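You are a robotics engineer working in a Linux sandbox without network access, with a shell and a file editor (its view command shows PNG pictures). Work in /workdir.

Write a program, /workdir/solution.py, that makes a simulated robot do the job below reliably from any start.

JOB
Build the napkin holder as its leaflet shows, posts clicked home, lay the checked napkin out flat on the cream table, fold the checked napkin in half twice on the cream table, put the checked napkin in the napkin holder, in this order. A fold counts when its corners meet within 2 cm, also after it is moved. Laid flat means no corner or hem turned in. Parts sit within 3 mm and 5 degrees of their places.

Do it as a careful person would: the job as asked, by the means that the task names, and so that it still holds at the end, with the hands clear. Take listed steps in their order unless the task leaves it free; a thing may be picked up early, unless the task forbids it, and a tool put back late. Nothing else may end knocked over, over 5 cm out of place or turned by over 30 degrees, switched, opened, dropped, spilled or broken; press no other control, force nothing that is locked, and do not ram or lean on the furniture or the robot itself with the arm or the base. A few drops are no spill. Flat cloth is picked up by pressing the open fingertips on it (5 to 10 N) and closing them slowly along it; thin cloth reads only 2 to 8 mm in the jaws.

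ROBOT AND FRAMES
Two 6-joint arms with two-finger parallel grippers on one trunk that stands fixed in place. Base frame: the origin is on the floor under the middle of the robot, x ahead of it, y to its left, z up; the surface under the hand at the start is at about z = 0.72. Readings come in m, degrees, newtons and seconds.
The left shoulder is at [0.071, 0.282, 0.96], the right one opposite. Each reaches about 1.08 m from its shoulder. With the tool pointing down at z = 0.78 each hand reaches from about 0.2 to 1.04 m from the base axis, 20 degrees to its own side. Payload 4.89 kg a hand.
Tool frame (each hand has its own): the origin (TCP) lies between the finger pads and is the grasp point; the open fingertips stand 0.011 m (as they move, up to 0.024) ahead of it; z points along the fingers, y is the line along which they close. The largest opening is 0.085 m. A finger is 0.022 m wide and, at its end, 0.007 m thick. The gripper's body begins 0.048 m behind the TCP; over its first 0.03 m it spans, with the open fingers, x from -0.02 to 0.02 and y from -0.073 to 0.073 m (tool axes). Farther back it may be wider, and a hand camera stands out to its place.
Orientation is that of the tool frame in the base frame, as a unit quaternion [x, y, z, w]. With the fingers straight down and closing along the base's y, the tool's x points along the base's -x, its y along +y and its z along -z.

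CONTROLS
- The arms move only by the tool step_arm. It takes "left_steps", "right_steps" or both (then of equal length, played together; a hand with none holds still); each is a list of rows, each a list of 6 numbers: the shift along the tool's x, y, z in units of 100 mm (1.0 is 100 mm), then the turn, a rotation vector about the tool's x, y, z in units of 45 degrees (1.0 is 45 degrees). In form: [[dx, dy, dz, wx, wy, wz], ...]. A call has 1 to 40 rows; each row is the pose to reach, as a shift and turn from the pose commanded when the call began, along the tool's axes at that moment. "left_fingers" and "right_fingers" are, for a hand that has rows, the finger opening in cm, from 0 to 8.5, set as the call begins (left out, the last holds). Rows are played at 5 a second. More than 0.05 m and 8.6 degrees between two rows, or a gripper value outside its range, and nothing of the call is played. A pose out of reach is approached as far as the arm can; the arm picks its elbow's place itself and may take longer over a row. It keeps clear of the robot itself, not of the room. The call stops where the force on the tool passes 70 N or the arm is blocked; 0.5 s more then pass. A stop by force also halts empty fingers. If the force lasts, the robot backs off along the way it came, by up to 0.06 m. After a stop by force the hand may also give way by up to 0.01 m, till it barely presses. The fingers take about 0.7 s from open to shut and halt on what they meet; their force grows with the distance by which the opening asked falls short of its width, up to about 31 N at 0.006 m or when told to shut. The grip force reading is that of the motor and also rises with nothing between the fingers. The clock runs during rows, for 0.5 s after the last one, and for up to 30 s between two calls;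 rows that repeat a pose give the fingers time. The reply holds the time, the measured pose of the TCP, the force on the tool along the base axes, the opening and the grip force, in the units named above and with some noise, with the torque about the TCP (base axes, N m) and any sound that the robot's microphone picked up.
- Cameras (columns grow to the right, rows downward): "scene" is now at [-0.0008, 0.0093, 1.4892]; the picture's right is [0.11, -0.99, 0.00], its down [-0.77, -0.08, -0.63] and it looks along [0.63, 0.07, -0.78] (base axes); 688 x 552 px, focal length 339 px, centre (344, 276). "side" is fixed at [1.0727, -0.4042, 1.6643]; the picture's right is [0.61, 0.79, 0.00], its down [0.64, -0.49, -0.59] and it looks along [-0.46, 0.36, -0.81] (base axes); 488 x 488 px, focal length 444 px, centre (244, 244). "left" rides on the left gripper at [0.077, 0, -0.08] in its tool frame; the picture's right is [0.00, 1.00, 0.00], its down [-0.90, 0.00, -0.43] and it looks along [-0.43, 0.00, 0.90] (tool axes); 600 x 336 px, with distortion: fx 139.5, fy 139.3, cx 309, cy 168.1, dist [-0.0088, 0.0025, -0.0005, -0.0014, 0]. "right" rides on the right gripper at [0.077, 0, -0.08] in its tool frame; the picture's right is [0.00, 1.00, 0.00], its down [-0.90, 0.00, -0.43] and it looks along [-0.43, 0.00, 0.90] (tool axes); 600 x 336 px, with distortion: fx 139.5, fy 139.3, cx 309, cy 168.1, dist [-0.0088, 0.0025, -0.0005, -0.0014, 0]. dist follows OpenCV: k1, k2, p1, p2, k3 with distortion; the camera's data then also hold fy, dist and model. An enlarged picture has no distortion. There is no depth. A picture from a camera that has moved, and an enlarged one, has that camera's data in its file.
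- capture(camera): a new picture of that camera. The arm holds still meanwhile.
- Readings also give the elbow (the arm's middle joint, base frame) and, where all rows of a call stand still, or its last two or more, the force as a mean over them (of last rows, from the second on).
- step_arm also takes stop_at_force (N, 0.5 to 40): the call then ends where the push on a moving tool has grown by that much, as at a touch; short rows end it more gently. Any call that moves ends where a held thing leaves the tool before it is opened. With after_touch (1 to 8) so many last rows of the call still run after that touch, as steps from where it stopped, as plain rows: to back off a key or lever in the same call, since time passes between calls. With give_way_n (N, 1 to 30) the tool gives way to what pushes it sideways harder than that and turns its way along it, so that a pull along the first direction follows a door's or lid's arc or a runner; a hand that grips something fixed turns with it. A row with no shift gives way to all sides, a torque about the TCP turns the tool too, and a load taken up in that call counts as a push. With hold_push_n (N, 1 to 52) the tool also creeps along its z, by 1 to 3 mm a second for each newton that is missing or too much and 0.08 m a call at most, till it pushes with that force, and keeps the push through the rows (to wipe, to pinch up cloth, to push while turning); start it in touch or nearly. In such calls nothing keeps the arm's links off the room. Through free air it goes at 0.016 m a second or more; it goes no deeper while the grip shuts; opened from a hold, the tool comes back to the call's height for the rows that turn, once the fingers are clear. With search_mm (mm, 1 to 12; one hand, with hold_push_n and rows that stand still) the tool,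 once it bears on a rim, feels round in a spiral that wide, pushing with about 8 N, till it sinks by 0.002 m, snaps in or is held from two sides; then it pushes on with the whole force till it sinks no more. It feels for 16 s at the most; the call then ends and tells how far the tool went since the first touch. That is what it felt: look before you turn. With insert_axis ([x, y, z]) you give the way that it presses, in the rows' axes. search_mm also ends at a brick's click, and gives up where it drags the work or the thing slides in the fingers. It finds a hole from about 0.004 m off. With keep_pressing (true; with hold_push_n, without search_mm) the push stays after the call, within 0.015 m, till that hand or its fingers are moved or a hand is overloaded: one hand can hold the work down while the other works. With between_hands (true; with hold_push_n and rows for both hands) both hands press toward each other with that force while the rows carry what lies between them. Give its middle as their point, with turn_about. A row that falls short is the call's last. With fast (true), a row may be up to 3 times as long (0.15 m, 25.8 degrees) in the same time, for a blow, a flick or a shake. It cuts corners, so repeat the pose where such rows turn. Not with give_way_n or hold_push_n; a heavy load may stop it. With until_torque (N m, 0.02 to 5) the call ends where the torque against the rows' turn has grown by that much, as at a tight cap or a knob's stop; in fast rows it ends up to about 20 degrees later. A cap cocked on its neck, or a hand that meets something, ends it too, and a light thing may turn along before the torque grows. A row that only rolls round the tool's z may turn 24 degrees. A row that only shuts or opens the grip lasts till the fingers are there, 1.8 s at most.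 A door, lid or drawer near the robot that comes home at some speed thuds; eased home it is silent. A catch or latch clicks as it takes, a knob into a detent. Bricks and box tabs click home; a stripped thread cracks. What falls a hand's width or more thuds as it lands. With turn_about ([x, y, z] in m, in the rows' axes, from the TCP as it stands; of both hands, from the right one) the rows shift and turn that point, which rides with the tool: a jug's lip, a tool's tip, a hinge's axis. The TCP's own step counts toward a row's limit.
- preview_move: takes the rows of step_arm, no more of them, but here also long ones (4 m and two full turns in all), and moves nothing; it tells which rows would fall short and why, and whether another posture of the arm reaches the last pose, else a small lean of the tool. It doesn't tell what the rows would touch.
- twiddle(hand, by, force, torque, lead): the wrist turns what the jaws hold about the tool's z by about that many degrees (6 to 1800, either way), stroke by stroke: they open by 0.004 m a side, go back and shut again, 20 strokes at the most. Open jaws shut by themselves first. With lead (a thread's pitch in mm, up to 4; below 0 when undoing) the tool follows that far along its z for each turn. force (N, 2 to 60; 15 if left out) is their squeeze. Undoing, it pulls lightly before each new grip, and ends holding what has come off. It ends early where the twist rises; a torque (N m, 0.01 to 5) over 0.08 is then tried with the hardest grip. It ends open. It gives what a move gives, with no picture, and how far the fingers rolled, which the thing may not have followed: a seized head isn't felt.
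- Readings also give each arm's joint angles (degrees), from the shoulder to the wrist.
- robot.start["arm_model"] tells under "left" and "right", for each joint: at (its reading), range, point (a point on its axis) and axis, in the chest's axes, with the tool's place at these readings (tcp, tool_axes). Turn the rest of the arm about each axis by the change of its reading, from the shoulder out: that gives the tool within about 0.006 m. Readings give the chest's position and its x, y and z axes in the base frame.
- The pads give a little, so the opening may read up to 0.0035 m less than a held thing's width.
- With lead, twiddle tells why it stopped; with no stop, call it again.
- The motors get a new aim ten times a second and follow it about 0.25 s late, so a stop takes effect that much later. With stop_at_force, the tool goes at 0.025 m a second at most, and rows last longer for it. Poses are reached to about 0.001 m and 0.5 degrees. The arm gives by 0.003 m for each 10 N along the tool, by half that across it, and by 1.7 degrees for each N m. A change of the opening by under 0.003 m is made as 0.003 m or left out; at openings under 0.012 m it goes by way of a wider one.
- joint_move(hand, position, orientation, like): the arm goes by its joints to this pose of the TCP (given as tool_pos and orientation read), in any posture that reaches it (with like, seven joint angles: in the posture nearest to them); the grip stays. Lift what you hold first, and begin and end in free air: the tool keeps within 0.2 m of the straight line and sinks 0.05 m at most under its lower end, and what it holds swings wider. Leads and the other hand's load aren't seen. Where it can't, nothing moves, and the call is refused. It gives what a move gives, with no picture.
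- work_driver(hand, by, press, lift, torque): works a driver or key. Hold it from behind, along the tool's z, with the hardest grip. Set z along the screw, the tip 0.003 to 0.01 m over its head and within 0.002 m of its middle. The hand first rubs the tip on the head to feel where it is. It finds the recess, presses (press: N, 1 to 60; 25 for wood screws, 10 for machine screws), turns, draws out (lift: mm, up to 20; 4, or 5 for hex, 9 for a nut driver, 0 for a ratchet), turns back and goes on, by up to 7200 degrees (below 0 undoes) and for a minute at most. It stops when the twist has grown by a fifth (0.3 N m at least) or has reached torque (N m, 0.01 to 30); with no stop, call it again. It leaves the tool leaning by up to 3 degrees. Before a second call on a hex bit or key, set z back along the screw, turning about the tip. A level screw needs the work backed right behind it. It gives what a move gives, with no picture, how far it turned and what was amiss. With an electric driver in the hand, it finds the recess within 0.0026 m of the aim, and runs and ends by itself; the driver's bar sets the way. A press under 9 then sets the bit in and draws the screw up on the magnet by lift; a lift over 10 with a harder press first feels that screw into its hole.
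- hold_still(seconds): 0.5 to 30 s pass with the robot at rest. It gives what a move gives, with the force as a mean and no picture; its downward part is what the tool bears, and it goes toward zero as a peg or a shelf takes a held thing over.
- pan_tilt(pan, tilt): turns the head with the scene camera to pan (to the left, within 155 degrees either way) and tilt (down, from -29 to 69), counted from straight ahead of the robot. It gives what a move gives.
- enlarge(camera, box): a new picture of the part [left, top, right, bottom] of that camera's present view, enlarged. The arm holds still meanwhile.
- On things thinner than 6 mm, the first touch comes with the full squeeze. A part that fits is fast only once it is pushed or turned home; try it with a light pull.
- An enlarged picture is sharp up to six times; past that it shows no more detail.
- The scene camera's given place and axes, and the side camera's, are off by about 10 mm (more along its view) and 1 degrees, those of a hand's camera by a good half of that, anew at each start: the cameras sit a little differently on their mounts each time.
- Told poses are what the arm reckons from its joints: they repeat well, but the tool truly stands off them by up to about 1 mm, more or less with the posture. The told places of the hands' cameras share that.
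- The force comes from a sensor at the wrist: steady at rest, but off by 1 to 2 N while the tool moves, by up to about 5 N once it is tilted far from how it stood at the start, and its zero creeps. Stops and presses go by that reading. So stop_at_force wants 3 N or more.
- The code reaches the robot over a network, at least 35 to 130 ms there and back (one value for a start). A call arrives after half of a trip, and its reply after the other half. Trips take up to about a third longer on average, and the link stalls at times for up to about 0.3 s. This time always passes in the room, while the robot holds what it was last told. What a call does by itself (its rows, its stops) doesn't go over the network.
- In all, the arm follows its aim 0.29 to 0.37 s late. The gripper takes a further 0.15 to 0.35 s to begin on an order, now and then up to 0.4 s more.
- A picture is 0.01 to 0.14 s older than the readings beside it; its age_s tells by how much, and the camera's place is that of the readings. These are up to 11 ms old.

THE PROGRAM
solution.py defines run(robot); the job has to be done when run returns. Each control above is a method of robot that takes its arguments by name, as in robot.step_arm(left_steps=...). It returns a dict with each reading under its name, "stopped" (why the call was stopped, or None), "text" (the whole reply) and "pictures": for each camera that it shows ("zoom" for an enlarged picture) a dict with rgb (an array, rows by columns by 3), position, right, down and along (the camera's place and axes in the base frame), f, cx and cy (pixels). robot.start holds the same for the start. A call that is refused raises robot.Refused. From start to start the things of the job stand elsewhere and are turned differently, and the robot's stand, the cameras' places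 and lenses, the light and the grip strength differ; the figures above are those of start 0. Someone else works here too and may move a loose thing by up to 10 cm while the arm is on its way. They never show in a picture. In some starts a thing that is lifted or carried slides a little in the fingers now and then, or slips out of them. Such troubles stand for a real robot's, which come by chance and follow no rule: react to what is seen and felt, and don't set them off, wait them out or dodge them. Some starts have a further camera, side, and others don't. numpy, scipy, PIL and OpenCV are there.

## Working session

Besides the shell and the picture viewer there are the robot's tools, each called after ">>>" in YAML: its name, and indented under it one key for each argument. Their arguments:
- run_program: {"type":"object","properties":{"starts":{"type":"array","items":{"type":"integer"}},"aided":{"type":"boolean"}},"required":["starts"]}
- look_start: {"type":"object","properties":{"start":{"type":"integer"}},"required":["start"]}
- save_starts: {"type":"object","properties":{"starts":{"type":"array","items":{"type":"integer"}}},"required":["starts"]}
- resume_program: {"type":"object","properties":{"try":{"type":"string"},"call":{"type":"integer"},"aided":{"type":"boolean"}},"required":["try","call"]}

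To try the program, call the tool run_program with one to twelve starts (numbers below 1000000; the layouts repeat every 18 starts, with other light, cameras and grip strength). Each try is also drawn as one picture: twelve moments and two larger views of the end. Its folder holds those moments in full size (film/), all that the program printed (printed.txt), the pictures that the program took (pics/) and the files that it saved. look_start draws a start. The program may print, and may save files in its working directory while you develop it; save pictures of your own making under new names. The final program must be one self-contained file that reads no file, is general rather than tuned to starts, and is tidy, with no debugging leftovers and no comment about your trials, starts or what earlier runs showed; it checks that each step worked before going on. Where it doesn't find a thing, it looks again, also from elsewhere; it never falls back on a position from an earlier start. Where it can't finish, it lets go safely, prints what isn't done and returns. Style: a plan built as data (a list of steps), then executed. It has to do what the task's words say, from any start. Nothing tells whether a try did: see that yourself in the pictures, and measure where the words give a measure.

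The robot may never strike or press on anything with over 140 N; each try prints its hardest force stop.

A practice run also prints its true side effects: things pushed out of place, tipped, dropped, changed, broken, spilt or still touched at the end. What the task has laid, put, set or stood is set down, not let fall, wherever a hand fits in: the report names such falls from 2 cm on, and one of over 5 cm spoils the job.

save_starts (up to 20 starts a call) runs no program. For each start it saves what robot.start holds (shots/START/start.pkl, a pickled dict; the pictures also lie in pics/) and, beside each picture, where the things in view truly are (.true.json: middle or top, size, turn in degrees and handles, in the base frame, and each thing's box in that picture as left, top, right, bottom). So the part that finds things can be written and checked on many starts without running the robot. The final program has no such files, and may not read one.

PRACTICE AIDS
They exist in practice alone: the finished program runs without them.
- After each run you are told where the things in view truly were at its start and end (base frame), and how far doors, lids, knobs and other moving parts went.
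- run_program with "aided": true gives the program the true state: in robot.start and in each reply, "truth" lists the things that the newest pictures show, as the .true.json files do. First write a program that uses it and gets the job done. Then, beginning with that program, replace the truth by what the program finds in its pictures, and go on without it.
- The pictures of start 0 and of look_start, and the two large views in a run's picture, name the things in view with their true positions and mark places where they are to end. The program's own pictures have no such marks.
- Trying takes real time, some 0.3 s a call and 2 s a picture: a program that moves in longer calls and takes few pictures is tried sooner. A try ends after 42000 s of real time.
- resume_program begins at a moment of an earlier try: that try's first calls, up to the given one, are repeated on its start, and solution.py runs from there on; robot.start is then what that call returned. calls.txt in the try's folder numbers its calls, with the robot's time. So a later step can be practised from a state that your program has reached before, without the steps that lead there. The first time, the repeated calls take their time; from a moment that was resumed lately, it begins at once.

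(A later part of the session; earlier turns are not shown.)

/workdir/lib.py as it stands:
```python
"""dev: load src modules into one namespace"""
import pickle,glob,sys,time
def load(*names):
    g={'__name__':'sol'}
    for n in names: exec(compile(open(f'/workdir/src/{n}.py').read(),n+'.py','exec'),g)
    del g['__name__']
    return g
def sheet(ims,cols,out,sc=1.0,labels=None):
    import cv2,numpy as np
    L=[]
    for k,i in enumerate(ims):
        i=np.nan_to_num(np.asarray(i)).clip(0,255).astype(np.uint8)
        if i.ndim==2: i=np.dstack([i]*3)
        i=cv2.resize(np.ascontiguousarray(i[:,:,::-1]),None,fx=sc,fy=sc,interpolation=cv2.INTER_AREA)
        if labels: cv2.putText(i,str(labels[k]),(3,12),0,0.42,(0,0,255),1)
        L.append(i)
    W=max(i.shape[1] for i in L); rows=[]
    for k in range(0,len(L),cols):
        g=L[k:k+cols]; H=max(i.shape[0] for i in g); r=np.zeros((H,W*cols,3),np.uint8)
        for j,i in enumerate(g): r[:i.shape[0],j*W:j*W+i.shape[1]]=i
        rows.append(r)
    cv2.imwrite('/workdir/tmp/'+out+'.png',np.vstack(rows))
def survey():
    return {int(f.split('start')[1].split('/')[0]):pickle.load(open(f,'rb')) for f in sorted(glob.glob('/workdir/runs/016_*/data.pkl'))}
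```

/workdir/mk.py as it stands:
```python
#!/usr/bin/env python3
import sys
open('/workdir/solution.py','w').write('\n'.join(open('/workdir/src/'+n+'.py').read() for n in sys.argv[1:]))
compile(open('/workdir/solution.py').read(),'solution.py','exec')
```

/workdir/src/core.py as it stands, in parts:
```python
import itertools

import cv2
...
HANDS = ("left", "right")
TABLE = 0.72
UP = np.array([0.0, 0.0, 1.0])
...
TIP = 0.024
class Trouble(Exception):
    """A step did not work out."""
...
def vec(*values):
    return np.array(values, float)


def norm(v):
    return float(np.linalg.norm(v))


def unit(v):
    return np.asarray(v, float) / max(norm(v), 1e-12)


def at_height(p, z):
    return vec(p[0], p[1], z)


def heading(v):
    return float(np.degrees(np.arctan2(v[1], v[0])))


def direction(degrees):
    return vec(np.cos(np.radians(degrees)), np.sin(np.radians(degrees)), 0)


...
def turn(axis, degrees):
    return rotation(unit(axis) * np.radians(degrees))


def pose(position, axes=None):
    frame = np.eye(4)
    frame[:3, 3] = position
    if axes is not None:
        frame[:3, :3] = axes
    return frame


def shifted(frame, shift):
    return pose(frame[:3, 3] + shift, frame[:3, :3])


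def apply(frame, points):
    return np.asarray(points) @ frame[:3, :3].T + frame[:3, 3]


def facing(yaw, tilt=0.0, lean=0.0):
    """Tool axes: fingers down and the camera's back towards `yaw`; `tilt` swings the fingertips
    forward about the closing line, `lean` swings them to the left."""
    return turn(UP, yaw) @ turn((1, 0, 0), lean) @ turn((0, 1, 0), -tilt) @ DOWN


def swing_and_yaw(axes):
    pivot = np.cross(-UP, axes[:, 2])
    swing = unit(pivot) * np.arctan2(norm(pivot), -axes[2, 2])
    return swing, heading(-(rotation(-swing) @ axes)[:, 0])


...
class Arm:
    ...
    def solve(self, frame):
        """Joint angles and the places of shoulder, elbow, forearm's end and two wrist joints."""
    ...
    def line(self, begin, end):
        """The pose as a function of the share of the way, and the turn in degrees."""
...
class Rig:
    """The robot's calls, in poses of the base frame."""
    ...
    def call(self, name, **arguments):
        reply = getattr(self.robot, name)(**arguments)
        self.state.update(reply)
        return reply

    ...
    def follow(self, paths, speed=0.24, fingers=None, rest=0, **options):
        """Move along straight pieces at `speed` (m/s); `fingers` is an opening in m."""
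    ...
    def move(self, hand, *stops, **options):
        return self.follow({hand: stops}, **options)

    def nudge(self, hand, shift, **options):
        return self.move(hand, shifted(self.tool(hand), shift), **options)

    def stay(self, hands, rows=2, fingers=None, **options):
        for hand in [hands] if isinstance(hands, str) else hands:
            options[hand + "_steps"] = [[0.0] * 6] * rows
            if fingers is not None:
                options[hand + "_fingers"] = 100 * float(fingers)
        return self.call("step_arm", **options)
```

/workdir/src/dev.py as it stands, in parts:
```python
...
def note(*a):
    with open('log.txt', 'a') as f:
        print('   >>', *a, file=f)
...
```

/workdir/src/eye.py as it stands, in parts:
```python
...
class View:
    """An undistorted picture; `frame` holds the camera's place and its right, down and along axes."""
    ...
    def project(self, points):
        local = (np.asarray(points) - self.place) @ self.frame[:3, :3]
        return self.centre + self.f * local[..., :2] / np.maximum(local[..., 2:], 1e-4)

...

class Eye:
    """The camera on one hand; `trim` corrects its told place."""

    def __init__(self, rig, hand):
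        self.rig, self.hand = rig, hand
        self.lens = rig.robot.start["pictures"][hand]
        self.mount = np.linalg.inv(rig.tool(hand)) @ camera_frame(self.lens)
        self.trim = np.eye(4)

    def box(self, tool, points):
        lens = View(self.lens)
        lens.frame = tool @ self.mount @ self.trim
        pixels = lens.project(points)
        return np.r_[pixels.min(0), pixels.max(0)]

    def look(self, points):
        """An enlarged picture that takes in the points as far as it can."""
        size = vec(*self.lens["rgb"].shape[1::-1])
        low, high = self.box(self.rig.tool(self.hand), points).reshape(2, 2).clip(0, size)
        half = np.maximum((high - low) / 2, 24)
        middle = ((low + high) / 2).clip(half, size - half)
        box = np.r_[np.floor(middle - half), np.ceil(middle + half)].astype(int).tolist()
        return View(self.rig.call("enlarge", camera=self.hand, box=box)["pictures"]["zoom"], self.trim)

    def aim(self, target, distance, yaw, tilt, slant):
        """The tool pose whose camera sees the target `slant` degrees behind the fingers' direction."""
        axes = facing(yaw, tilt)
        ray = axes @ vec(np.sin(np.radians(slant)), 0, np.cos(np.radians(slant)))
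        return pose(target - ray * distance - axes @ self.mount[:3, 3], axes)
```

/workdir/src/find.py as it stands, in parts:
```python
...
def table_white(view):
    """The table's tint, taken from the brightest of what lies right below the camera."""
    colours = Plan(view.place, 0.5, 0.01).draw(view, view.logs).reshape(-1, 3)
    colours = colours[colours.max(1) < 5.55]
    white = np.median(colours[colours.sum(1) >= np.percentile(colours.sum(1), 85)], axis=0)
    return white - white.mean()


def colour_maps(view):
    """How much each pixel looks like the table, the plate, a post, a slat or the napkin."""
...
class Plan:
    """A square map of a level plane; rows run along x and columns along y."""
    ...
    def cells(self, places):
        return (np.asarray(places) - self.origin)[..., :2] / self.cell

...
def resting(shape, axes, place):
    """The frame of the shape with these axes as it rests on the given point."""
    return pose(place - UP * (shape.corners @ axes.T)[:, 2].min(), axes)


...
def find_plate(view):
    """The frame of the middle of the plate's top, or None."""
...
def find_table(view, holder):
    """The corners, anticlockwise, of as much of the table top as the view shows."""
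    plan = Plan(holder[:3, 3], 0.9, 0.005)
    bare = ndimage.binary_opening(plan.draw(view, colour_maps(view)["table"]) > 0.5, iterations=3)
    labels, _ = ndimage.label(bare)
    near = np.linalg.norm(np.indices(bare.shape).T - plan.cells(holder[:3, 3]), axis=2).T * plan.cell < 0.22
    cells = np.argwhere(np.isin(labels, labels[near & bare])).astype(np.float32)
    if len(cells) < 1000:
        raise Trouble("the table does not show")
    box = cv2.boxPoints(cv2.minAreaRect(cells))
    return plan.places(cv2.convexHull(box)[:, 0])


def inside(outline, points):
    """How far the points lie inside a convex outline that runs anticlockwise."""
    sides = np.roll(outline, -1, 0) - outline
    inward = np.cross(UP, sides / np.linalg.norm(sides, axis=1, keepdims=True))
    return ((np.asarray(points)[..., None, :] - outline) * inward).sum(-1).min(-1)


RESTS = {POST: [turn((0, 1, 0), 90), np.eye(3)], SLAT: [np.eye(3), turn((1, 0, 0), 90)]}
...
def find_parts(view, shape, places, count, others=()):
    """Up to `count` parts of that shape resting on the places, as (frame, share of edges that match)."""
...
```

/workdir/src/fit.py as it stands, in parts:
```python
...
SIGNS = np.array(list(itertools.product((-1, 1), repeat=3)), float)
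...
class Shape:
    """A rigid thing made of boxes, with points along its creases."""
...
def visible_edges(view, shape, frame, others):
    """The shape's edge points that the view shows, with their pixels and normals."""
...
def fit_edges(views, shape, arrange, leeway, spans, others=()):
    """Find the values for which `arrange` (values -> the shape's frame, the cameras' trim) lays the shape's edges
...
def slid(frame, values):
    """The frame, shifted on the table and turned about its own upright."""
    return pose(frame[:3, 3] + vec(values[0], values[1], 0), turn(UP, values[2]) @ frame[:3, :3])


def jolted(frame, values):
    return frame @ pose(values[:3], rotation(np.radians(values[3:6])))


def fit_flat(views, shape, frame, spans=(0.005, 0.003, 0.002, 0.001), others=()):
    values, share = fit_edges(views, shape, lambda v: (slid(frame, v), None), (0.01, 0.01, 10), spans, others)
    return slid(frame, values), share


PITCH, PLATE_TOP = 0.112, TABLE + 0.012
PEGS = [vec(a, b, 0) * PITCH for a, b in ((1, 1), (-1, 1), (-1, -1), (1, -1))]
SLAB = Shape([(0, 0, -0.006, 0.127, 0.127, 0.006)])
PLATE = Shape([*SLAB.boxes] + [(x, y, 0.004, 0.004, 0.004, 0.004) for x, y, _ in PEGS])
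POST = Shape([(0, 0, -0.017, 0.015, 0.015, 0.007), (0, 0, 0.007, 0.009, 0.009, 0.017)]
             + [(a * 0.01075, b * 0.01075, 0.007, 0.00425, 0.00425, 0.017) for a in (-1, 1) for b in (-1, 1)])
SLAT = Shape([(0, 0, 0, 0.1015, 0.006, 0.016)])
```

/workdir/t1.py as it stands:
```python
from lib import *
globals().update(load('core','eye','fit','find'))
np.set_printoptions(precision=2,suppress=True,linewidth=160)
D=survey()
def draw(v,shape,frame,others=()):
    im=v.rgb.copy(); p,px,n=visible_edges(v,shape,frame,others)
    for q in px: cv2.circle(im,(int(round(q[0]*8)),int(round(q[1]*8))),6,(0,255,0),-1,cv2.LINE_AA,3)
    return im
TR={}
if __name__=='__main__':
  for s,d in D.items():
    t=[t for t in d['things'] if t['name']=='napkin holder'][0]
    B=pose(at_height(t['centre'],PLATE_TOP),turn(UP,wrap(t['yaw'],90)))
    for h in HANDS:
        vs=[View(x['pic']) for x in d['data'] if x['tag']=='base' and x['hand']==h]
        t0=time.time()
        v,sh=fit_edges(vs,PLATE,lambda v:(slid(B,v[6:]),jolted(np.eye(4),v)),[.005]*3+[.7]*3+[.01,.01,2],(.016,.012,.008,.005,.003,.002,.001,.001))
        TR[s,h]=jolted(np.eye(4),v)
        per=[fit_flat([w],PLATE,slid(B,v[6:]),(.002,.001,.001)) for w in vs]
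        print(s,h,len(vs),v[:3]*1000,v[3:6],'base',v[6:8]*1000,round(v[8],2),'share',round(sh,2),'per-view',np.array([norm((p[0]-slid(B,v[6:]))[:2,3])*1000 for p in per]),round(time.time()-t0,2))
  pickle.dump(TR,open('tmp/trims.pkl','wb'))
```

View /workdir/tmp/a.png

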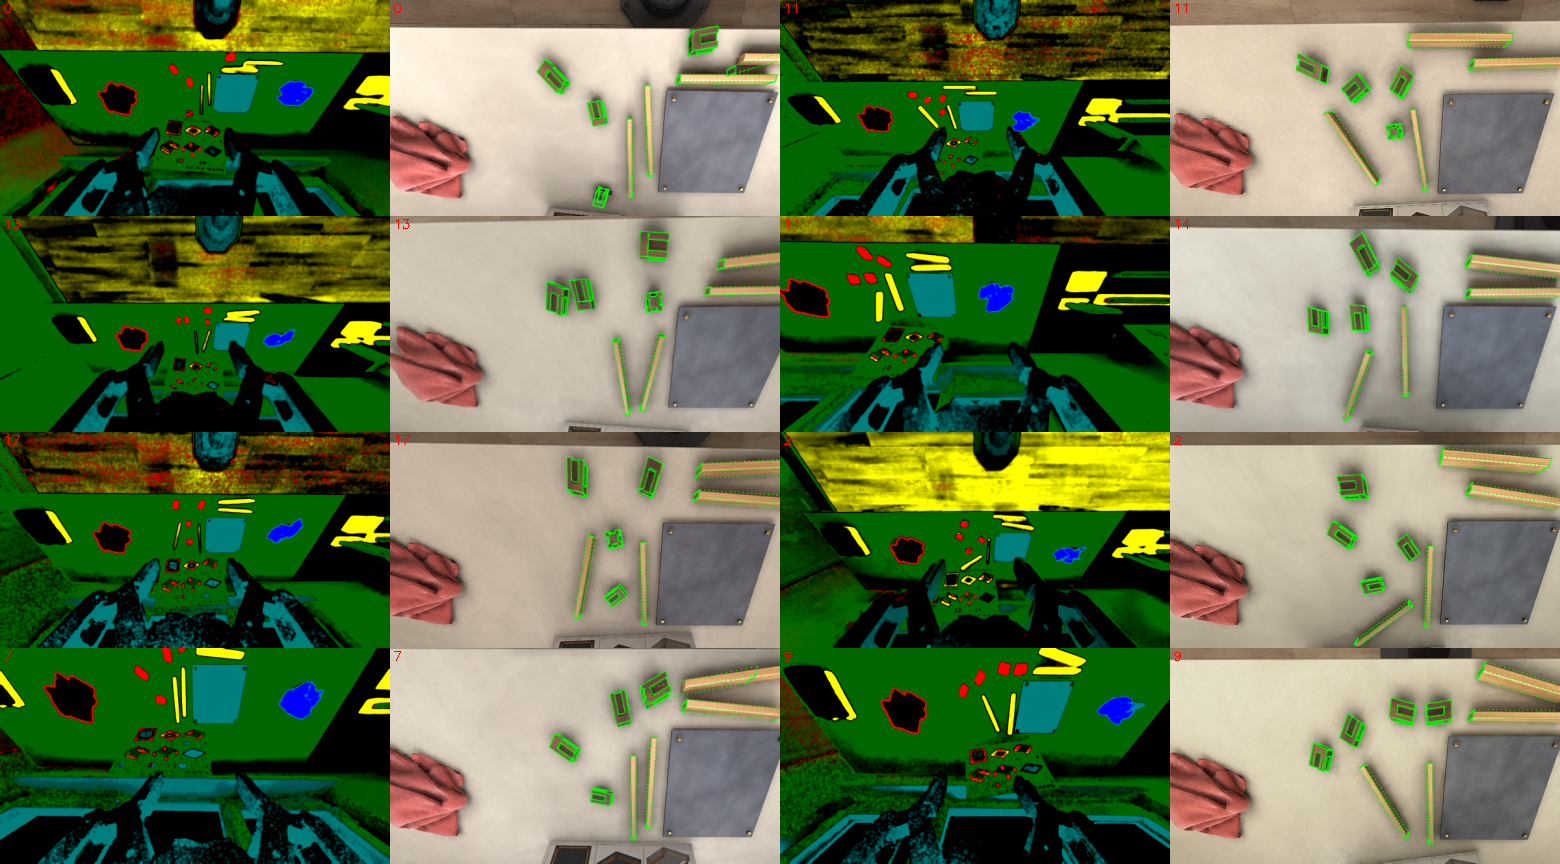

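```bash
cd /workdir; python3 - <<'E'
s=open('src/find.py').read()
s=s.replace('''    labels, _ = ndimage.label(bare)
''','''    bare[int(plan.cells(holder[:3, 3] + 0.25)[0]):] = False
    labels, _ = ndimage.label(bare)
''').replace('"""The corners, anticlockwise, of as much of the table top as the view shows."""','"""The corners, anticlockwise, of the part of the table top that reaches to just behind the plate."""')
open('src/find.py','w').write(s)
s=open('src/eye.py').read()
i=s.index('class Eye:')
s=s[:i]+'''class Eye:
    """The camera on one hand; `trim` corrects its told place and `white` is the table's tint in it."""

    def __init__(self, rig, hand):
        self.rig, self.hand = rig, hand
        self.lens = View(rig.robot.start["pictures"][hand])
        self.mount = np.linalg.inv(rig.tool(hand)) @ self.lens.told
        self.trim, self.white = np.eye(4), None

    def look(self, points=None):
        """An enlarged picture that takes in the points as far as it can, or else the whole view."""
        tool, size = self.rig.tool(self.hand), vec(*self.lens.rgb.shape[1::-1])
        low, high = vec(0, 0), size
        if points is not None:
            self.lens.frame = tool @ self.mount @ self.trim
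            pixels = self.lens.project(points).clip(0, size)
            low, high = pixels.min(0), pixels.max(0)
        half = np.maximum((high - low) / 2, 24)
        middle = ((low + high) / 2).clip(half, size - half)
        box = np.r_[np.floor(middle - half), np.ceil(middle + half)].astype(int).tolist()
        view = View(self.rig.call("enlarge", camera=self.hand, box=box)["pictures"]["zoom"], self.trim, self.white)
        view.fingers = [(fingers_shape(round(self.rig.opening(self.hand), 3)), tool)]
        if self.white is None:
            view.white = self.white = table_white(view)
        return view

    def aim(self, target, distance, axes):
        """The tool pose with these axes whose camera has the target well in view."""
        return pose(target - axes @ (unit((-0.2, 0, 1)) * distance + self.mount[:3, 3]), axes)
'''
open('src/eye.py','w').write(s)
s=open('src/fit.py').read()
s+='''

def tip_reach(opening):
    """How far the fingertips stand ahead of the TCP."""
    return float(np.interp(opening, (0.02, 0.035, 0.045, 0.06, 0.07, 0.085), (TIP, 0.0235, 0.022, 0.019, 0.016, 0.011)))


@functools.cache
def fingers_shape(opening):
    tip, boxes = tip_reach(opening), [(0, 0, -0.08, 0.022, 0.075, 0.035)]
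    for side in (-1, 1):
        boxes += [(0, side * (opening / 2 + 0.0035), tip - 0.019, 0.012, 0.0045, 0.02),
                  (0, side * (opening / 2 + 0.01), tip - 0.035, 0.012, 0.006, 0.024),
                  (0, side * (opening / 2 + 0.02), tip - 0.058, 0.02, 0.022, 0.016)]
    return Shape(boxes)
'''
open('src/fit.py','w').write(s)
s=open('src/core.py').read()
s=s.replace('import itertools\n','import functools\nimport itertools\n')
open('src/core.py','w').write(s)
E
cat > src/bench.py <<'E'


# ---------------------------------------------------------------- the work place and the ways through it

def block(middle, half, axes=None):
    return pose(middle, axes), np.asarray(half, float)


def block_of(shape, frame):
    return frame @ pose(shape.middle), shape.half


def room_around(balls, blocks):
    """The least distance between balls, rows of (middle, radius), and blocks."""
    frames, halves = np.array([b[0] for b in blocks]), np.array([b[1] for b in blocks])
    beyond = np.abs((balls[:, :3] - frames[:, None, :3, 3]) @ frames[:, :3, :3]) - halves[:, None]
    return float((np.linalg.norm(np.maximum(beyond, 0), axis=2) + np.minimum(beyond.max(2), 0) - balls[:, 3]).min())


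@functools.cache
def hand_balls(opening):
    """Balls that fill the hand and its camera; the larger ones are oversized to keep them farther off."""
    tip, y = tip_reach(opening), opening / 2
    half = [(x, y + 0.0035, tip - z, 0.0035) for x in (-0.008, 0, 0.008) for z in (0.003, 0.011)]
    half += [(x, y + 0.007, tip - z, 0.007) for x in (-0.004, 0.004) for z in (0.021, 0.033)]
    half += [(0, y + 0.016, tip - 0.052, 0.016), (0, 0.045 + opening / 8, -0.064, 0.024), (0, 0.015, -0.068, 0.024)]
    middle = [(0, 0, -0.105, 0.048), (0, 0, -0.15, 0.052), (0, 0, -0.2, 0.055), (0.083, 0, -0.09, 0.027)]
    return np.array(half + [(x, -y, z, r) for x, y, z, r in half] + middle)


class Part:
    def __init__(self, shape, frame):
        self.shape, self.frame = shape, frame

    @property
    def place(self):
        return self.frame[:3, 3]


class Bench:
    """What is known of the table and the things on it; moves the hands past them."""

    def __init__(self, robot):
        self.rig = Rig(robot)
        self.eyes = {hand: Eye(self.rig, hand) for hand in HANDS}
        self.holder = self.table = self.heap = None
        self.back = 2.0
        self.fitted, self.loose = {}, []

    def things(self, skip=None):
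        """The plate and the parts, as (shape, frame)."""
        if self.holder is None:
            return []
        return ([(PLATE, self.holder)] + [(shape, self.holder @ SEATS[seat]) for seat, shape in self.fitted.items()]
                + [(part.shape, part.frame) for part in self.loose if part is not skip])

    def blocks(self, skip=None):
        """All that the hands have to miss: table, trunk, whatever stands behind the work, and the things."""
        lean = turn((0, 1, 0), 30)
        blocks = [block((1, 0, TABLE - 1), (2, 2, 1)), block((-0.2, 0, 0.5), (0.3, 0.5, 0.58)),
                  block(vec(self.back, 0, TABLE) + lean[:, 0], (1, 2, 0.33), lean)]
        blocks += [block_of(SLAB if shape is PLATE else shape, frame) for shape, frame in self.things(skip)]
        if self.holder is not None:
            blocks += [(self.holder @ pose(peg), vec(0.004, 0.004, 0.009)) for peg in PEGS]
        return blocks + ([] if self.heap is None else [self.heap])

    def room(self, hand, tool, opening, blocks):
        """The least distance of hand and wrist from the blocks; below 0 also where the arm can't take the pose."""
        arm = self.rig.arms[hand]
        if arm.margin(tool) < 4:
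            return -1.0
        balls = hand_balls(round(opening, 3)).copy()
        balls[:, :3] = apply(tool, balls[:, :3])
        return room_around(np.r_[balls, np.c_[arm.solve(tool)[1][2:], np.full(3, 0.075)]], blocks)

    def passable(self, hand, stops, blocks):
        for begin, end in zip(stops, stops[1:]):
            between, angle = self.rig.arms[hand].line(begin, end)
            count = 2 + int(max(norm(end[:3, 3] - begin[:3, 3]) / 0.04, angle / 8))
            if min(self.room(hand, between(k / count), 0.06, blocks) for k in range(1, count)) < 0:
                return False
        return True

    def travel(self, hand, goal, fingers=None, speed=0.24):
        """Up, across and down to the goal, by the lowest way that is free."""
        here, blocks, root = self.rig.tool(hand), self.blocks(), self.rig.arms[hand].root
        for height, drawn_in in itertools.product((0.83, 0.92, 1.05), (False, True)):
            stops = [shifted(frame, UP * max(0, height - frame[2, 3])) for frame in (here, goal)]
            if drawn_in:
                out = heading(stops[0][:3, 3] + stops[1][:3, 3] - 2 * root)
                yaw = sum(self.rig.arms[hand].yaw(frame) for frame in stops) / 2
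                stops.insert(1, pose(at_height(root + direction(out) * 0.5, height + 0.05), facing(yaw)))
            if self.passable(hand, stops, blocks):
                break
        else:
            raise Trouble(f"no free way for the {hand} hand")
        stops = [b for a, b in zip([here] + stops, stops + [goal]) if not np.allclose(a, b)]
        reply = self.rig.move(hand, *stops or [goal], fingers=fingers, speed=speed)
        if reply["stopped"] or norm(self.rig.place(hand) - goal[:3, 3]) > 0.01:
            raise Trouble(f"the {hand} hand did not get there: {reply['stopped']}")

    def park(self, hand):
        side = 1 if hand == "left" else -1
        spot = vec(0.33, side * 0.75, 1.08)
        if norm(self.rig.place(hand) - spot) > 0.05:
            self.travel(hand, pose(spot, facing(side * 20)))

    def take_over(self, hand):
        """Get the other arm out of this one's way."""
        self.park(HANDS[hand == "left"])

    def viewpoint(self, hand, target, distance, yaw=0.0):
        """A pose from which the hand's camera sees the target from as straight above as the arm allows."""
        out, blocks = heading(target - self.rig.arms[hand].root), self.blocks()
        for lean in (-10, 0, 10, 20, 30, 40, 50):
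            tool = self.eyes[hand].aim(target, distance, turn(direction(out - 90), lean) @ facing(yaw))
            if self.room(hand, tool, 0.085, blocks) > 0.02:
                return tool
        return None

    def view(self, hand, points, distance, yaw=0.0):
        """Go and look at the points from above."""
        tool = self.viewpoint(hand, np.mean(points, axis=0), distance, yaw)
        if tool is None:
            raise Trouble(f"the {hand} hand's camera can't get there")
        self.take_over(hand)
        self.travel(hand, tool, fingers=0.085)
        return self.eyes[hand].look(points)

    def nearer_hand(self, place):
        return min(HANDS, key=lambda hand: abs(norm(at_height(place - self.rig.arms[hand].root, 0)) - 0.5))

    def supports(self, middle, half, cell):
        """Points of a grid about `middle` on the table or on the plate."""
        plan = Plan(middle, half, cell)
        places = plan.places(np.argwhere(np.ones((plan.count,) * 2)))
        places = places[inside(self.table, places) > -0.01]
        on_plate = np.abs(apply(np.linalg.inv(self.holder), places)[:, :2]).max(1) < SLAB.half[0]
        places[on_plate, 2] = self.holder[2, 3]
        return places


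def area(middle, half, height=0.05):
    """The corners of a box that stands on the table."""
    return at_height(middle, TABLE + height / 2) + SIGNS * (half, half, height / 2)


# ---------------------------------------------------------------- grips and regrips

SEATS = {("post", k): pose(PEGS[k] + UP * POST.half[2]) for k in range(4)}
SEATS |= {("slat", k): pose((PEGS[k] + PEGS[(k + 1) % 4]) / 2 + UP * 0.03, turn(UP, 90 * k)) for k in range(4)}
SYMMETRIES = {POST: [pose((0, 0, 0), turn(UP, 90 * k)) for k in range(4)],
              SLAT: [np.diag([a, b, a * b, 1.0]) for a in (1, -1) for b in (1, -1)]}


class Grip:
    """A tool pose in a part's frame, as deep as the fingertips can go and stay within the part's outline."""

    def __init__(self, shape, closing, angle, shift=0.0, spare=0.003):
        y = np.eye(3)[closing]
        z = turn(y, angle) @ np.eye(3)[3 - closing]
        x, point = np.cross(y, z), vec(shift, 0, 0)
        ahead = np.abs(z) > 0.1
        depth = ((shape.half - spare - point * np.sign(z) - 0.011 * np.abs(x))[ahead] / np.abs(z[ahead])).min()
        self.frame = pose(point + z * (min(depth, 0.018) - TIP), np.column_stack([x, y, z]))
        self.width = 2 * shape.half[closing]
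        self.cost = 12 * abs(shift) + 40 * (spare - 0.003)


GRIPS = {POST: [Grip(POST, 1, quarter + angle) for quarter in (0, 90, 180, 270) for angle in (0, 20, 33, 45, 57, 70)],
         SLAT: [Grip(SLAT, 1, angle, shift, spare) for angle in (-40, -20, 0, 20, 40)
                for shift in (0, -0.03, 0.03, -0.06, 0.06) for spare in (0.006, 0.016)]}
PLAY = 0.011


def backed(tool, shape):
    """Where a hand waits and looks before it goes to that pose."""
    return shifted(tool, UP * (0.04 if shape is POST else 0.06) - tool[:3, 2] * 0.05)


def holds(bench, shape, frame, blocks, hands=HANDS):
    """The ways to hold a part that rests in that frame: (hand, grip) -> (cost, tool pose)."""
    found = {}
    for symmetry, grip in itertools.product(SYMMETRIES[shape], GRIPS[shape]):
        tool = frame @ symmetry @ grip.frame
        if abs(tool[2, 1]) > 0.3 or tool[2, 2] > -0.5:
            continue
        for hand in hands:
            arm, opening = bench.rig.arms[hand], grip.width + PLAY
            margin = arm.margin(shifted(tool, UP * 0.1))
            if margin < 6 or bench.room(hand, tool, opening, blocks) < 0.001 or arm.margin(backed(tool, shape)) < 6:
                continue
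            cost = (grip.cost + 1 + tool[2, 2] + max(0, 25 - margin) / 25 + 0.3 * (hand == "left")
                    + max(0, 0.012 - bench.room(hand, tool, opening, blocks[1:])) * 80)
            if cost < found.get((hand, grip), (np.inf,))[0]:
                found[hand, grip] = cost, tool
    return found


def best_leg(first, second):
    """The cheapest way to hold a part at both ends of a carry, as (cost, hand, grip, pick pose, put pose)."""
    legs = [(1 + first[key][0] + second[key][0], *key, first[key][1], second[key][1]) for key in first if key in second]
    return min(legs, key=lambda leg: leg[0], default=(np.inf,))


def rests(bench, part, blocks):
    """Free frames in which the part could be put down for a new grip."""
    reach = norm(part.shape.half) + 0.03
    free = [place for place in bench.supports(bench.holder[:3, 3], 0.5, 0.05)
            if inside(bench.table, place) > reach and room_around(np.r_[place + UP * (reach + 0.002), reach][None], blocks) > 0
            and room_around(np.r_[place + UP * 0.013, reach][None], blocks[1:3] + blocks[4:]) > 0
            and abs(np.abs(apply(np.linalg.inv(bench.holder), place)[:2]).max() - SLAB.half[0]) > reach]
    spots = []
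    for place in sorted(free, key=lambda place: norm(place - part.place) + norm(place - bench.holder[:3, 3])):
        if len(spots) < 5 and all(norm(place - spot) > 0.12 for spot in spots):
            spots.append(place)
    kinds = [(np.eye(3), yaw) for yaw in range(0, 90 if part.shape is POST else 180, 30)]
    kinds += [(RESTS[POST][0], yaw) for yaw in range(0, 360, 30) if part.shape is POST]
    return [resting(part.shape, turn(UP, yaw) @ axes, spot) for spot in spots for axes, yaw in kinds]


def route(bench, part, goal):
    """The cheapest way to get the part to the goal, with up to two regrips: its cost, its first leg and
    whether that leg ends at the goal."""
    blocks = bench.blocks(skip=part)
    start, end = holds(bench, part.shape, part.frame, blocks), holds(bench, part.shape, goal, blocks)
    direct = best_leg(start, end)
    options = [(direct[0], direct, True)]
    if start and end and direct[0] > 4:
        stops = [holds(bench, part.shape, frame, blocks) for frame in rests(bench, part, blocks)]
        lasts = [best_leg(stop, end)[0] for stop in stops]
        for stop, last in zip(stops, lasts):
            first = best_leg(start, stop)
            if first[0] < np.inf:
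                last = min([last] + [best_leg(stop, other)[0] + more for other, more in zip(stops, lasts) if more < last])
                options.append((first[0] + last, first, False))
    return min(options, key=lambda option: option[0])
E
sed -i "s/load('core','eye','fit','find')/load('core','eye','fit','find','bench')/" t1.py
cat > t5.py <<'E'
from t1 import *
TR=pickle.load(open('tmp/trims.pkl','rb'))
class R: pass
for s,d in D.items():
    r=R(); r.start=d['start']; b=Bench(r)
    B=np.array([t for t in d['things'] if t['name']=='napkin holder'][0]['centre'])
    b.holder=pose(at_height(B,PLATE_TOP)); v=View(d['data'][0]['pic']); v.white=table_white(v); b.table=find_table(v,b.holder)
    x=[x for x in d['data'] if x['tag']=='parts'][0]; w=View(x['pic'],TR[s,'right'],v.white)
    b.loose=[Part(POST,f) for f,q in find_parts(w,POST,b.supports(B,.6,.004),4)]+[Part(SLAT,pose(t['centre'],turn(UP,t['yaw']))) for t in d['things'] if t['name']=='oak slat']
    b.back=max(apply(f,sh.corners)[:,0].max() for sh,f in b.things())+.02
    print(s,B[:2])
    for seat in [('post',0),('post',3),('post',1),('post',2),('slat',0),('slat',2),('slat',3),('slat',1)]:
        t0=time.time(); sh=POST if seat[0]=='post' else SLAT
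        ps=[p for p in b.loose if p.shape is sh]
        if sh is SLAT: ps=sorted(ps,key=lambda p:p.place[0])[:1]
        o=[(route(b,p,b.holder@SEATS[seat]),p) for p in ps]; (c,leg,fin),p=min(o,key=lambda o:o[0][0])
        desc=lambda T:(round(np.degrees(np.arccos(-T[2,2]))),round(swing_and_yaw(T[:3,:3])[1]))
        print('  ',seat,[round(float(x[0][0]),1) for x in o],fin,c<np.inf and (leg[1],desc(leg[3]),desc(leg[4])),round(time.time()-t0,1))
        b.loose.remove(p); b.fitted[seat]=sh
E
python3 t5.py
```

```text
0 [0.67 0.05]
   ('post', 0) [1.6, 1.6, 1.6, 1.9] True ('right', (45, -82), (45, -90)) 0.2
   ('post', 3) [1.6, 1.6, 1.9] True ('right', (45, 42), (45, 0)) 0.2
   ('post', 1) [1.6, 1.8] True ('right', (45, 9), (45, 180)) 0.1
   ('post', 2) [1.6] True ('right', (33, -20), (57, 0)) 0.1
   ('slat', 0) [1.3] True ('right', (0, -90), (0, -180)) 0.3
   ('slat', 2) [2.0] True ('right', (0, 90), (0, 0)) 0.3
   ('slat', 3) [2.2] True ('right', (20, 5), (20, 90)) 0.2
   ('slat', 1) [1.2] True ('right', (0, 0), (0, -90)) 0.2
11 [ 0.84 -0.2 ]
   ('post', 0) [2.3, 1.6, 1.6, 1.1] True ('right', (20, 6), (20, 0)) 0.1
   ('post', 3) [2.3, 1.6, 1.6] True ('right', (45, -113), (45, 0)) 0.1
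   ('post', 1) [2.3, 1.6] True ('right', (45, -55), (45, 0)) 0.1
   ('post', 2) [2.3] True ('right', (45, -34), (45, 90)) 0.0
   ('slat', 0) [1.2] True ('right', (0, 89), (0, 0)) 0.2
   ('slat', 2) [1.2] True ('right', (0, 91), (0, 0)) 0.2
   ('slat', 3) [2.0] True ('right', (20, 28), (20, 90)) 0.1
   ('slat', 1) [1.2] True ('right', (0, 10), (0, -90)) 0.2
13 [0.89 0.04]
   ('post', 0) [3.9, 2.2, 1.9, 4.6] True ('left', (33, 6), (33, 0)) 2.0
   ('post', 3) [2.9, 1.6, 3.4] True ('right', (45, 87), (45, 0)) 2.0
   ('post', 1) [2.7, 3.4] True ('right', (33, 159), (57, 180)) 1.1
   ('post', 2) [1.6] True ('right', (45, 5), (45, -90)) 0.0
   ('slat', 0) [1.8] True ('left', (0, 94), (0, 0)) 0.2
   ('slat', 2) [1.7] True ('right', (20, 90), (20, 0)) 0.2
   ('slat', 3) [inf] True False 0.1
   ('slat', 1) [1.4] True ('right', (20, 4), (20, 90)) 0.2
14 [ 0.59 -0.46]
   ('post', 0) [1.6, 2.1, 1.6, 1.6] True ('right', (45, -12), (45, 90)) 0.2
   ('post', 3) [1.6, 2.1, 1.6] True ('right', (45, -2), (45, 0)) 0.1
   ('post', 1) [2.4, 1.7] True ('right', (33, 57), (57, 0)) 0.1
   ('post', 2) [1.6] True ('right', (45, 29), (45, -90)) 0.0
   ('slat', 0) [1.5] True ('right', (0, 85), (0, 0)) 0.2
   ('slat', 2) [1.9] True ('right', (0, 91), (0, 0)) 0.2
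   ('slat', 3) [1.2] True ('right', (0, 0), (0, 90)) 0.1
   ('slat', 1) [1.2] True ('right', (0, -26), (0, -90)) 0.2
17 [ 0.74 -0.01]
   ('post', 0) [1.6, 2.1, 1.6, 1.1] True ('right', (20, 101), (20, 0)) 0.2
   ('post', 3) [1.6, 2.1, 1.6] True ('right', (45, -19), (45, 0)) 0.1
   ('post', 1) [1.9, 1.6] True ('right', (45, -54), (45, 90)) 0.1
   ('post', 2) [1.8] True ('right', (33, -9), (57, 90)) 0.1
   ('slat', 0) [1.2] True ('right', (0, 92), (0, 0)) 0.2
   ('slat', 2) [1.2] True ('right', (0, 87), (0, 0)) 0.2
   ('slat', 3) [1.4] True ('right', (20, -17), (20, 90)) 0.2
   ('slat', 1) [1.7] True ('right', (0, 4), (0, -90)) 0.2
2 [0.84 0.04]
   ('post', 0) [3.2, 3.2, 3.2, 3.3] False ('right', (0, 37), (0, 90)) 4.5
   ('post', 3) [1.6, 1.6, 1.6] True ('right', (45, 55), (45, 0)) 0.1
   ('post', 1) [1.6, 1.6] True ('right', (45, 93), (45, 180)) 0.1
   ('post', 2) [1.6] True ('right', (45, 101), (45, 90)) 0.0
   ('slat', 0) [1.8] True ('left', (0, 86), (0, 0)) 0.2
   ('slat', 2) [1.2] True ('right', (0, 83), (0, 0)) 0.2
   ('slat', 3) [5.1] True ('left', (40, 0), (40, -90)) 2.1
   ('slat', 1) [1.4] True ('right', (20, -53), (20, -90)) 0.2
7 [ 0.44 -0.1 ]
   ('post', 0) [2.9, 1.6, 3.2, 1.6] True ('right', (45, 78), (45, 180)) 3.4
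   ('post', 3) [2.9, 1.6, 3.2] True ('right', (57, 55), (33, 0)) 3.4
   ('post', 1) [2.9, 3.2] False ('right', (33, 12), (33, 90)) 3.0
   ('post', 2) [3.2] False ('left', (0, -65), (0, -60)) 1.5
   ('slat', 0) [2.0] True ('left', (20, -84), (20, -180)) 0.2
   ('slat', 2) [1.2] True ('right', (0, 86), (0, 0)) 0.2
   ('slat', 3) [1.6] True ('right', (0, -1), (0, 90)) 0.2
   ('slat', 1) [1.2] True ('right', (0, 0), (0, -90)) 0.2
9 [0.49 0.14]
   ('post', 0) [1.6, 1.8, 1.6, 3.0] True ('right', (45, -26), (45, 0)) 0.2
   ('post', 3) [1.6, 1.8, 2.8] True ('right', (45, 78), (45, -90)) 0.2
   ('post', 1) [1.8, 2.2] True ('right', (45, -83), (45, 180)) 0.1
   ('post', 2) [2.2] True ('left', (33, -31), (57, 0)) 0.1
   ('slat', 0) [1.2] True ('right', (0, 78), (0, -180)) 0.2
   ('slat', 2) [1.2] True ('right', (0, -90), (0, 0)) 0.2
   ('slat', 3) [1.2] True ('right', (0, 29), (0, 90)) 0.2
   ('slat', 1) [2.8] True ('right', (0, 4), (0, -90)) 0.2
```

```bash
cd /workdir
cat > src/build.py <<'E'


# ---------------------------------------------------------------- looking the work over

def locate_plate(bench):
    """Search the table for the plate from high above."""
    bench.take_over("right")
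    for y, tilt in ((-0.2, 10), (-0.35, 25), (0.0, 25), (-0.3, -10), (-0.6, 10), (0.1, 0)):
        bench.travel("right", pose(vec(0.5, y, 1.2), facing(0, tilt)), fingers=0.085)
        holder = find_plate(bench.eyes["right"].look())
        if holder is not None:
            known = np.eye(4) if bench.holder is None else bench.holder
            bench.holder = nearest_alike(holder, known, SYMMETRIES[POST])
            return
    raise Trouble("the base does not show")


def nearest_alike(frame, other, symmetries):
    return max((frame @ symmetry for symmetry in symmetries), key=lambda alike: np.sum(alike[:3, :3] * other[:3, :3]))


def calibrate(bench, hand):
    """Work out how the hand's camera really sits, from several views of the plate."""
    eye, views, middle = bench.eyes[hand], [], bench.holder[:3, 3]
    out = heading(middle - bench.rig.arms[hand].root)
    for yaw, distance in ((80, 0.36), (0, 0.42), (-80, 0.36), (0, 0.27)):
        if bench.viewpoint(hand, middle, distance, out + yaw) is not None:
            views.append(bench.view(hand, area(middle, 0.17, 0.02), distance, out + yaw))
    holder = fit_flat(views, PLATE, bench.holder, (0.03, 0.02, 0.012))[0] if len(views) > 2 else bench.holder
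    values, share = fit_edges(views, PLATE, lambda v: (slid(holder, v[6:]), jolted(np.eye(4), v)),
                              [0.005] * 3 + [0.7] * 3 + [0.01, 0.01, 2],
                              (0.02, 0.016, 0.012, 0.008, 0.005, 0.003, 0.002, 0.001, 0.001))
    note('calib', hand, len(views), values * 1000, share)
    if len(views) < 3 or share < 0.5:
        raise Trouble(f"the {hand} camera's views of the base disagree")
    eye.trim, bench.holder = jolted(np.eye(4), values), slid(holder, values[6:])


def get_bearings(bench):
    rig = bench.rig
    rig.follow({hand: [shifted(rig.tool(hand), UP * max(0, 1.1 - rig.place(hand)[2]))] for hand in HANDS})
    locate_plate(bench)
    bench.back = bench.holder[0, 3] + SLAB.half[0] + 0.02
    for hand in HANDS:
        calibrate(bench, hand)
    bench.view("right", area(bench.holder[:3, 3] + vec(-0.08, 0.05, 0), 0.01), 0.55)
    view = bench.eyes["right"].look()
    bench.table = find_table(view, bench.holder)
    plan = Plan(bench.holder[:3, 3], 0.7, 0.005, TABLE + 0.02)
    heap = plan.places(np.argwhere(ndimage.binary_opening(plan.draw(view, colour_maps(view)["napkin"]) > 0.5)))
    heap = heap[inside(bench.table, heap) > 0]
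    if len(heap):
        bench.heap = block(at_height((heap.min(0) + heap.max(0)) / 2, TABLE), np.ptp(heap, axis=0) / 2 + (0, 0, 0.07))
    note('table', bench.table, 'heap', bench.heap and (bench.heap[0][:3, 3], bench.heap[1]))
    take_stock(bench)


def track_holder(bench, view, spans=(0.006, 0.004, 0.002, 0.001), held=()):
    """Fit the holder anew in a view that shows enough of it; tells whether it is where it was thought to be."""
    things = bench.things()
    whole = holder_shape(frozenset(bench.fitted))
    frame, share = fit_flat([view], whole, bench.holder, spans, things[1 + len(bench.fitted):] + list(held))
    note('holder', (frame - bench.holder)[:2, 3] * 1000, round(heading(frame[:3, 0]) - heading(bench.holder[:3, 0]), 2), round(share, 2))
    dbg(view, 'holder', (whole, frame), *held)
    if share > 0.45:
        bench.holder = frame
    return share > 0.45


@functools.cache
def holder_shape(seats):
    boxes = list(PLATE.boxes)
    for seat in seats:
        frame, shape = SEATS[seat], POST if seat[0] == "post" else SLAT
        boxes += list(np.c_[apply(frame, shape.boxes[:, :3]), shape.boxes[:, 3:] @ np.abs(frame[:3, :3]).T])
    return Shape(boxes)


def take_stock(bench):
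    """Find the holder and all loose parts anew, from as many places as it takes."""
    bench.loose = []
    missing = {shape: 4 - list(bench.fitted.values()).count(shape) for shape in (POST, SLAT)}
    looks = [((-0.04, -0.11), 0.5), ((-0.04, -0.3), 0.36), ((-0.1, 0.1), 0.36), ((-0.14, -0.15), 0.3), ((0, 0), 0.3),
             ((0.1, -0.3), 0.3), ((-0.1, -0.5), 0.36), ((-0.05, 0.35), 0.36)]
    for k, (offset, distance) in enumerate(looks):
        middle = bench.holder[:3, 3] + vec(*offset, 0)
        hand = "right" if bench.viewpoint("right", middle, distance) is not None else "left"
        view = bench.view(hand, middle + SIGNS * (0.46 * distance, 0.7 * distance, 0), distance)
        if k == 0 and not track_holder(bench, view, (0.012, 0.008, 0.004, 0.002)):
            locate_plate(bench)
            if not track_holder(bench, bench.view("right", area(bench.holder[:3, 3], 0.18), 0.36), (0.02, 0.01, 0.005, 0.002)):
                raise Trouble("the base does not show clearly")
        for shape in (SLAT, POST):
            if missing[shape]:
                for frame, share in find_parts(view, shape, bench.supports(middle, 0.8 * distance, 0.004), missing[shape], bench.things()):
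                    if share > 0.55 or k >= 4:
                        bench.loose.append(Part(shape, frame))
                        missing[shape] -= 1
        dbg(view, 'stock', *bench.things())
        if not any(missing.values()):
            break
    bench.back = max([bench.back] + [apply(part.frame, part.shape.corners)[:, 0].max() + 0.02 for part in bench.loose])
    note('stock', k, [(p.place.round(3).tolist()) for p in bench.loose])


# ---------------------------------------------------------------- handling the parts

def gap_between(first, second):
    """Distance and angle between two frames."""
    return norm((first - second)[:3, 3]), np.degrees(Rotation.from_matrix(first[:3, :3].T @ second[:3, :3]).magnitude())


def pick(bench, part, hand, grip, tool):
    """Look at the part once more and take it. Returns its frame in the tool's, or None if it lies otherwise."""
    rig, shape = bench.rig, part.shape
    bench.take_over(hand)
    bench.travel(hand, backed(tool, shape), fingers=0.085)
    view = bench.eyes[hand].look(apply(part.frame, shape.corners + SIGNS * 0.018))
    found = find_parts(view, shape, bench.supports(part.place, 0.03, 0.002), 1, bench.things(skip=part))
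    dbg(view, 'pick', *[(shape, f) for f, _ in found])
    if not found or found[0][1] < 0.45:
        raise Trouble("the part is no longer where it was")
    before = tool @ np.linalg.inv(grip.frame)
    part.frame = nearest_alike(found[0][0], before, SYMMETRIES[shape])
    distance, angle = gap_between(part.frame, before)
    note('pick', hand, round(distance * 1000, 1), round(angle, 1), round(found[0][1], 2))
    if distance > 0.008 or angle > 8:
        return None
    tool = part.frame @ grip.frame
    rig.move(hand, shifted(tool, UP * 0.04), fingers=grip.width + PLAY, rest=3)
    if rig.move(hand, tool, speed=0.06, stop_at_force=8)["stopped"]:
        rig.nudge(hand, UP * 0.06)
        raise Trouble("the fingers met something on their way to the part")
    rig.stay(hand, fingers=0)
    if not gripping(rig, hand, grip.width):
        let_go(rig, hand, grip.width)
        raise Trouble("the fingers did not shut on the part")
    held = np.linalg.inv(rig.tool(hand)) @ part.frame
    bench.loose.remove(part)
    rig.nudge(hand, UP * 0.06, speed=0.12)
    return pose(held[:3, 3] * (1, 0, 1), grip.frame[:3, :3].T)


def gripping(rig, hand, width):
    return width - 0.005 < rig.opening(hand) < width + 0.003


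def let_go(rig, hand, width, rise=0.06):
    rig.stay(hand, 3, fingers=width + PLAY)
    rig.nudge(hand, UP * rise, speed=0.12)


def in_hand(bench, hand, shape, held):
    """Measure how the part sits in the fingers now."""
    tool = bench.rig.tool(hand)
    view = bench.eyes[hand].look(apply(tool @ held, shape.corners + SIGNS * 0.01))

    def fit(guess):
        def placed(values):
            return jolted(pose(guess[:3, 3]), values) @ pose((0, 0, 0), guess[:3, :3])
        values, share = fit_edges([view], shape, lambda v: (tool @ placed(v), None),
                                  (0.003, 0.001, 0.003, 0.5, 3, 0.5), (0.003, 0.002, 0.001, 0.0006))
        return share, placed(values)

    share, frame = fit(held)
    if share < 0.5:
        share, frame = max((fit(pose(held[:3, 3] + (x, 0, z), turn((0, 1, 0), angle) @ held[:3, :3]))
                            for x in (-0.006, 0, 0.006) for z in (-0.003, 0.003, 0.009) for angle in (-14, -7, 0, 7, 14)),
                           key=lambda option: option[0])
    note('held', (frame - held)[:3, 3] * 1000, np.degrees(Rotation.from_matrix(frame[:3, :3] @ held[:3, :3].T).as_rotvec()), round(share, 2))
    dbg(view, 'held', (shape, tool @ frame))
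    return frame if share > 0.4 else held


def bring_over(bench, hand, shape, grip, held, target, height):
    """Carry the part to that height over the frame that `target` gives; returns how it sits in the fingers."""
    bench.travel(hand, shifted(target() @ np.linalg.inv(held), UP * height), speed=0.2)
    if not gripping(bench.rig, hand, grip.width):
        raise Trouble("the part slipped out of the fingers")
    return in_hand(bench, hand, shape, held)


def set_down(bench, hand, shape, grip, held, frame):
    held = bring_over(bench, hand, shape, grip, held, lambda: frame, 0.03)
    tool = frame @ np.linalg.inv(held)
    bench.rig.move(hand, shifted(tool, UP * 0.006), speed=0.1)
    bench.rig.move(hand, shifted(tool, -UP * 0.008), speed=0.02, stop_at_force=4)
    let_go(bench.rig, hand, grip.width)
    bench.loose.append(Part(shape, frame))


def insert(bench, hand, shape, grip, held, seat, frame):
    rig = bench.rig
    relative = np.linalg.inv(bench.holder) @ frame
    held = bring_over(bench, hand, shape, grip, held, lambda: bench.holder @ relative, 0.1)
    view = bench.eyes[hand].look(apply(bench.holder, SLAB.corners + SIGNS * (0.02, 0.02, 0.04)))
    track_holder(bench, view, held=[(shape, rig.tool(hand) @ held)])
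    tool = bench.holder @ relative @ np.linalg.inv(held)
    entry = 0.009 if shape is POST else 0.034
    rig.move(hand, shifted(tool, UP * (entry + 0.008)), speed=0.1, rest=1)
    held = in_hand(bench, hand, shape, held)
    peg = apply(bench.holder, SEATS[seat][:3, 3])
    view = bench.eyes[hand].look(area(peg, 0.04) if shape is POST else apply(frame, shape.corners + SIGNS * 0.03))
    old = bench.holder
    track_holder(bench, view, (0.002, 0.001, 0.001), held=[(shape, rig.tool(hand) @ held)])
    bench.holder = old
    tool = bench.holder @ relative @ np.linalg.inv(held)
    rig.move(hand, shifted(tool, UP * (entry + 0.004)), speed=0.05, rest=1)
    note('before', (rig.tool(hand) - tool)[:3, 3] * 1000, gap_between(rig.tool(hand), tool)[1])
    rig.move(hand, shifted(tool, -UP * 0.003), speed=0.02, stop_at_force=10)
    note('touch', (rig.tool(hand) - tool)[:3, 3] * 1000)
    down = (rig.tool(hand)[:3, :3].T @ -UP).tolist()
    if rig.place(hand)[2] - tool[2, 3] > entry - 0.003:
        rig.stay(hand, 5, hold_push_n=15, search_mm=5, insert_axis=down)
        note('search', (rig.tool(hand) - tool)[:3, 3] * 1000)
    rig.move(hand, shifted(rig.tool(hand), -UP * 0.012), speed=0.01, stop_at_force=12)
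    note('push', (rig.tool(hand) - tool)[:3, 3] * 1000)
    let_go(rig, hand, grip.width)
    bench.fitted[seat] = shape
    if shape is POST:
        top = apply(bench.holder, SEATS[seat][:3, 3]) + UP * POST.half[2]
        out = heading(top - rig.arms[hand].root)
        for tilt in (0, 15, 30, 45):
            axes = facing(out, tilt)
            tool = pose(top + UP * 0.011 * np.sin(np.radians(tilt)) - axes[:, 2] * TIP, axes)
            if rig.arms[hand].margin(shifted(tool, UP * 0.06)) > 8:
                break
        bench.travel(hand, shifted(tool, UP * 0.02), fingers=0)
        rig.move(hand, shifted(tool, -UP * 0.02), speed=0.02, stop_at_force=5)
        note('press touch', (rig.tool(hand) - tool)[:3, 3] * 1000)
        rig.move(hand, shifted(tool, -UP * 0.02), speed=0.01, stop_at_force=40)
        note('press', (rig.tool(hand) - tool)[:3, 3] * 1000)
        rig.nudge(hand, UP * 0.05)


def fit_part(bench, seat):
    shape = POST if seat[0] == "post" else SLAT
    for _ in range(6):
        parts = [part for part in bench.loose if part.shape is shape]
        options = [(route(bench, part, bench.holder @ SEATS[seat]), part) for part in parts]
        (cost, leg, last), part = min(options, key=lambda option: option[0][0] + 8 * option[1].place[0] * (shape is SLAT))
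        if cost == np.inf:
            raise Trouble("no way to get a part there")
        _, hand, grip, here, there = leg
        note('leg', seat, round(cost, 1), last, hand, [(round(np.degrees(np.arccos(-T[2, 2]))), round(swing_and_yaw(T[:3, :3])[1])) for T in (here, there)])
        held = pick(bench, part, hand, grip, here)
        if held is None:
            continue
        held = in_hand(bench, hand, shape, held)
        frame = there @ np.linalg.inv(grip.frame)
        if last:
            return insert(bench, hand, shape, grip, held, seat, frame)
        set_down(bench, hand, shape, grip, held, frame)
E
cat >> src/dev.py <<'E'
def dbg(view, tag, *things):
    global DBG
    DBG = globals().get('DBG', 0) + 1
    k = 2 if tag == 'stock' else 1
    im = cv2.resize(view.rgb, None, fx=k, fy=k, interpolation=cv2.INTER_CUBIC)
    for shape, frame in things:
        for p in visible_edges(view, shape, frame, [t for t in things if t[0] is not shape])[1]:
            cv2.circle(im, (int((p[0] * k + (k - 1) / 2) * 8), int((p[1] * k + (k - 1) / 2) * 8)), 5, (0, 255, 0), -1, cv2.LINE_AA, 3)
    cv2.imwrite(f'd{DBG:03d}_{tag}.jpg', im[:, :, ::-1])
    pickle.dump((dict(rgb=view.rgb, told=view.told, frame=view.frame, f=view.f, centre=view.centre, white=view.white, fingers=[(s.boxes, f) for s, f in view.fingers]), [(s.boxes, f) for s, f in things]), open(f'd{DBG:03d}_{tag}.pkl', 'wb'))
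    note('pic', DBG, tag)
E
cat > src/m1.py <<'E'
def run(robot):
    bench = Bench(robot)
    get_bearings(bench)
    for seat in [('post', 0), ('post', 3), ('post', 1), ('post', 2), ('slat', 0), ('slat', 2), ('slat', 3), ('slat', 1)]:
        for attempt in range(2):
            try:
                fit_part(bench, seat); break
            except Trouble as e:
                print(seat, e); note('TROUBLE', e)
                take_stock(bench)
    take_stock(bench)
E
./mk.py core eye fit find bench build dev m1
```

```text
(no output)
```

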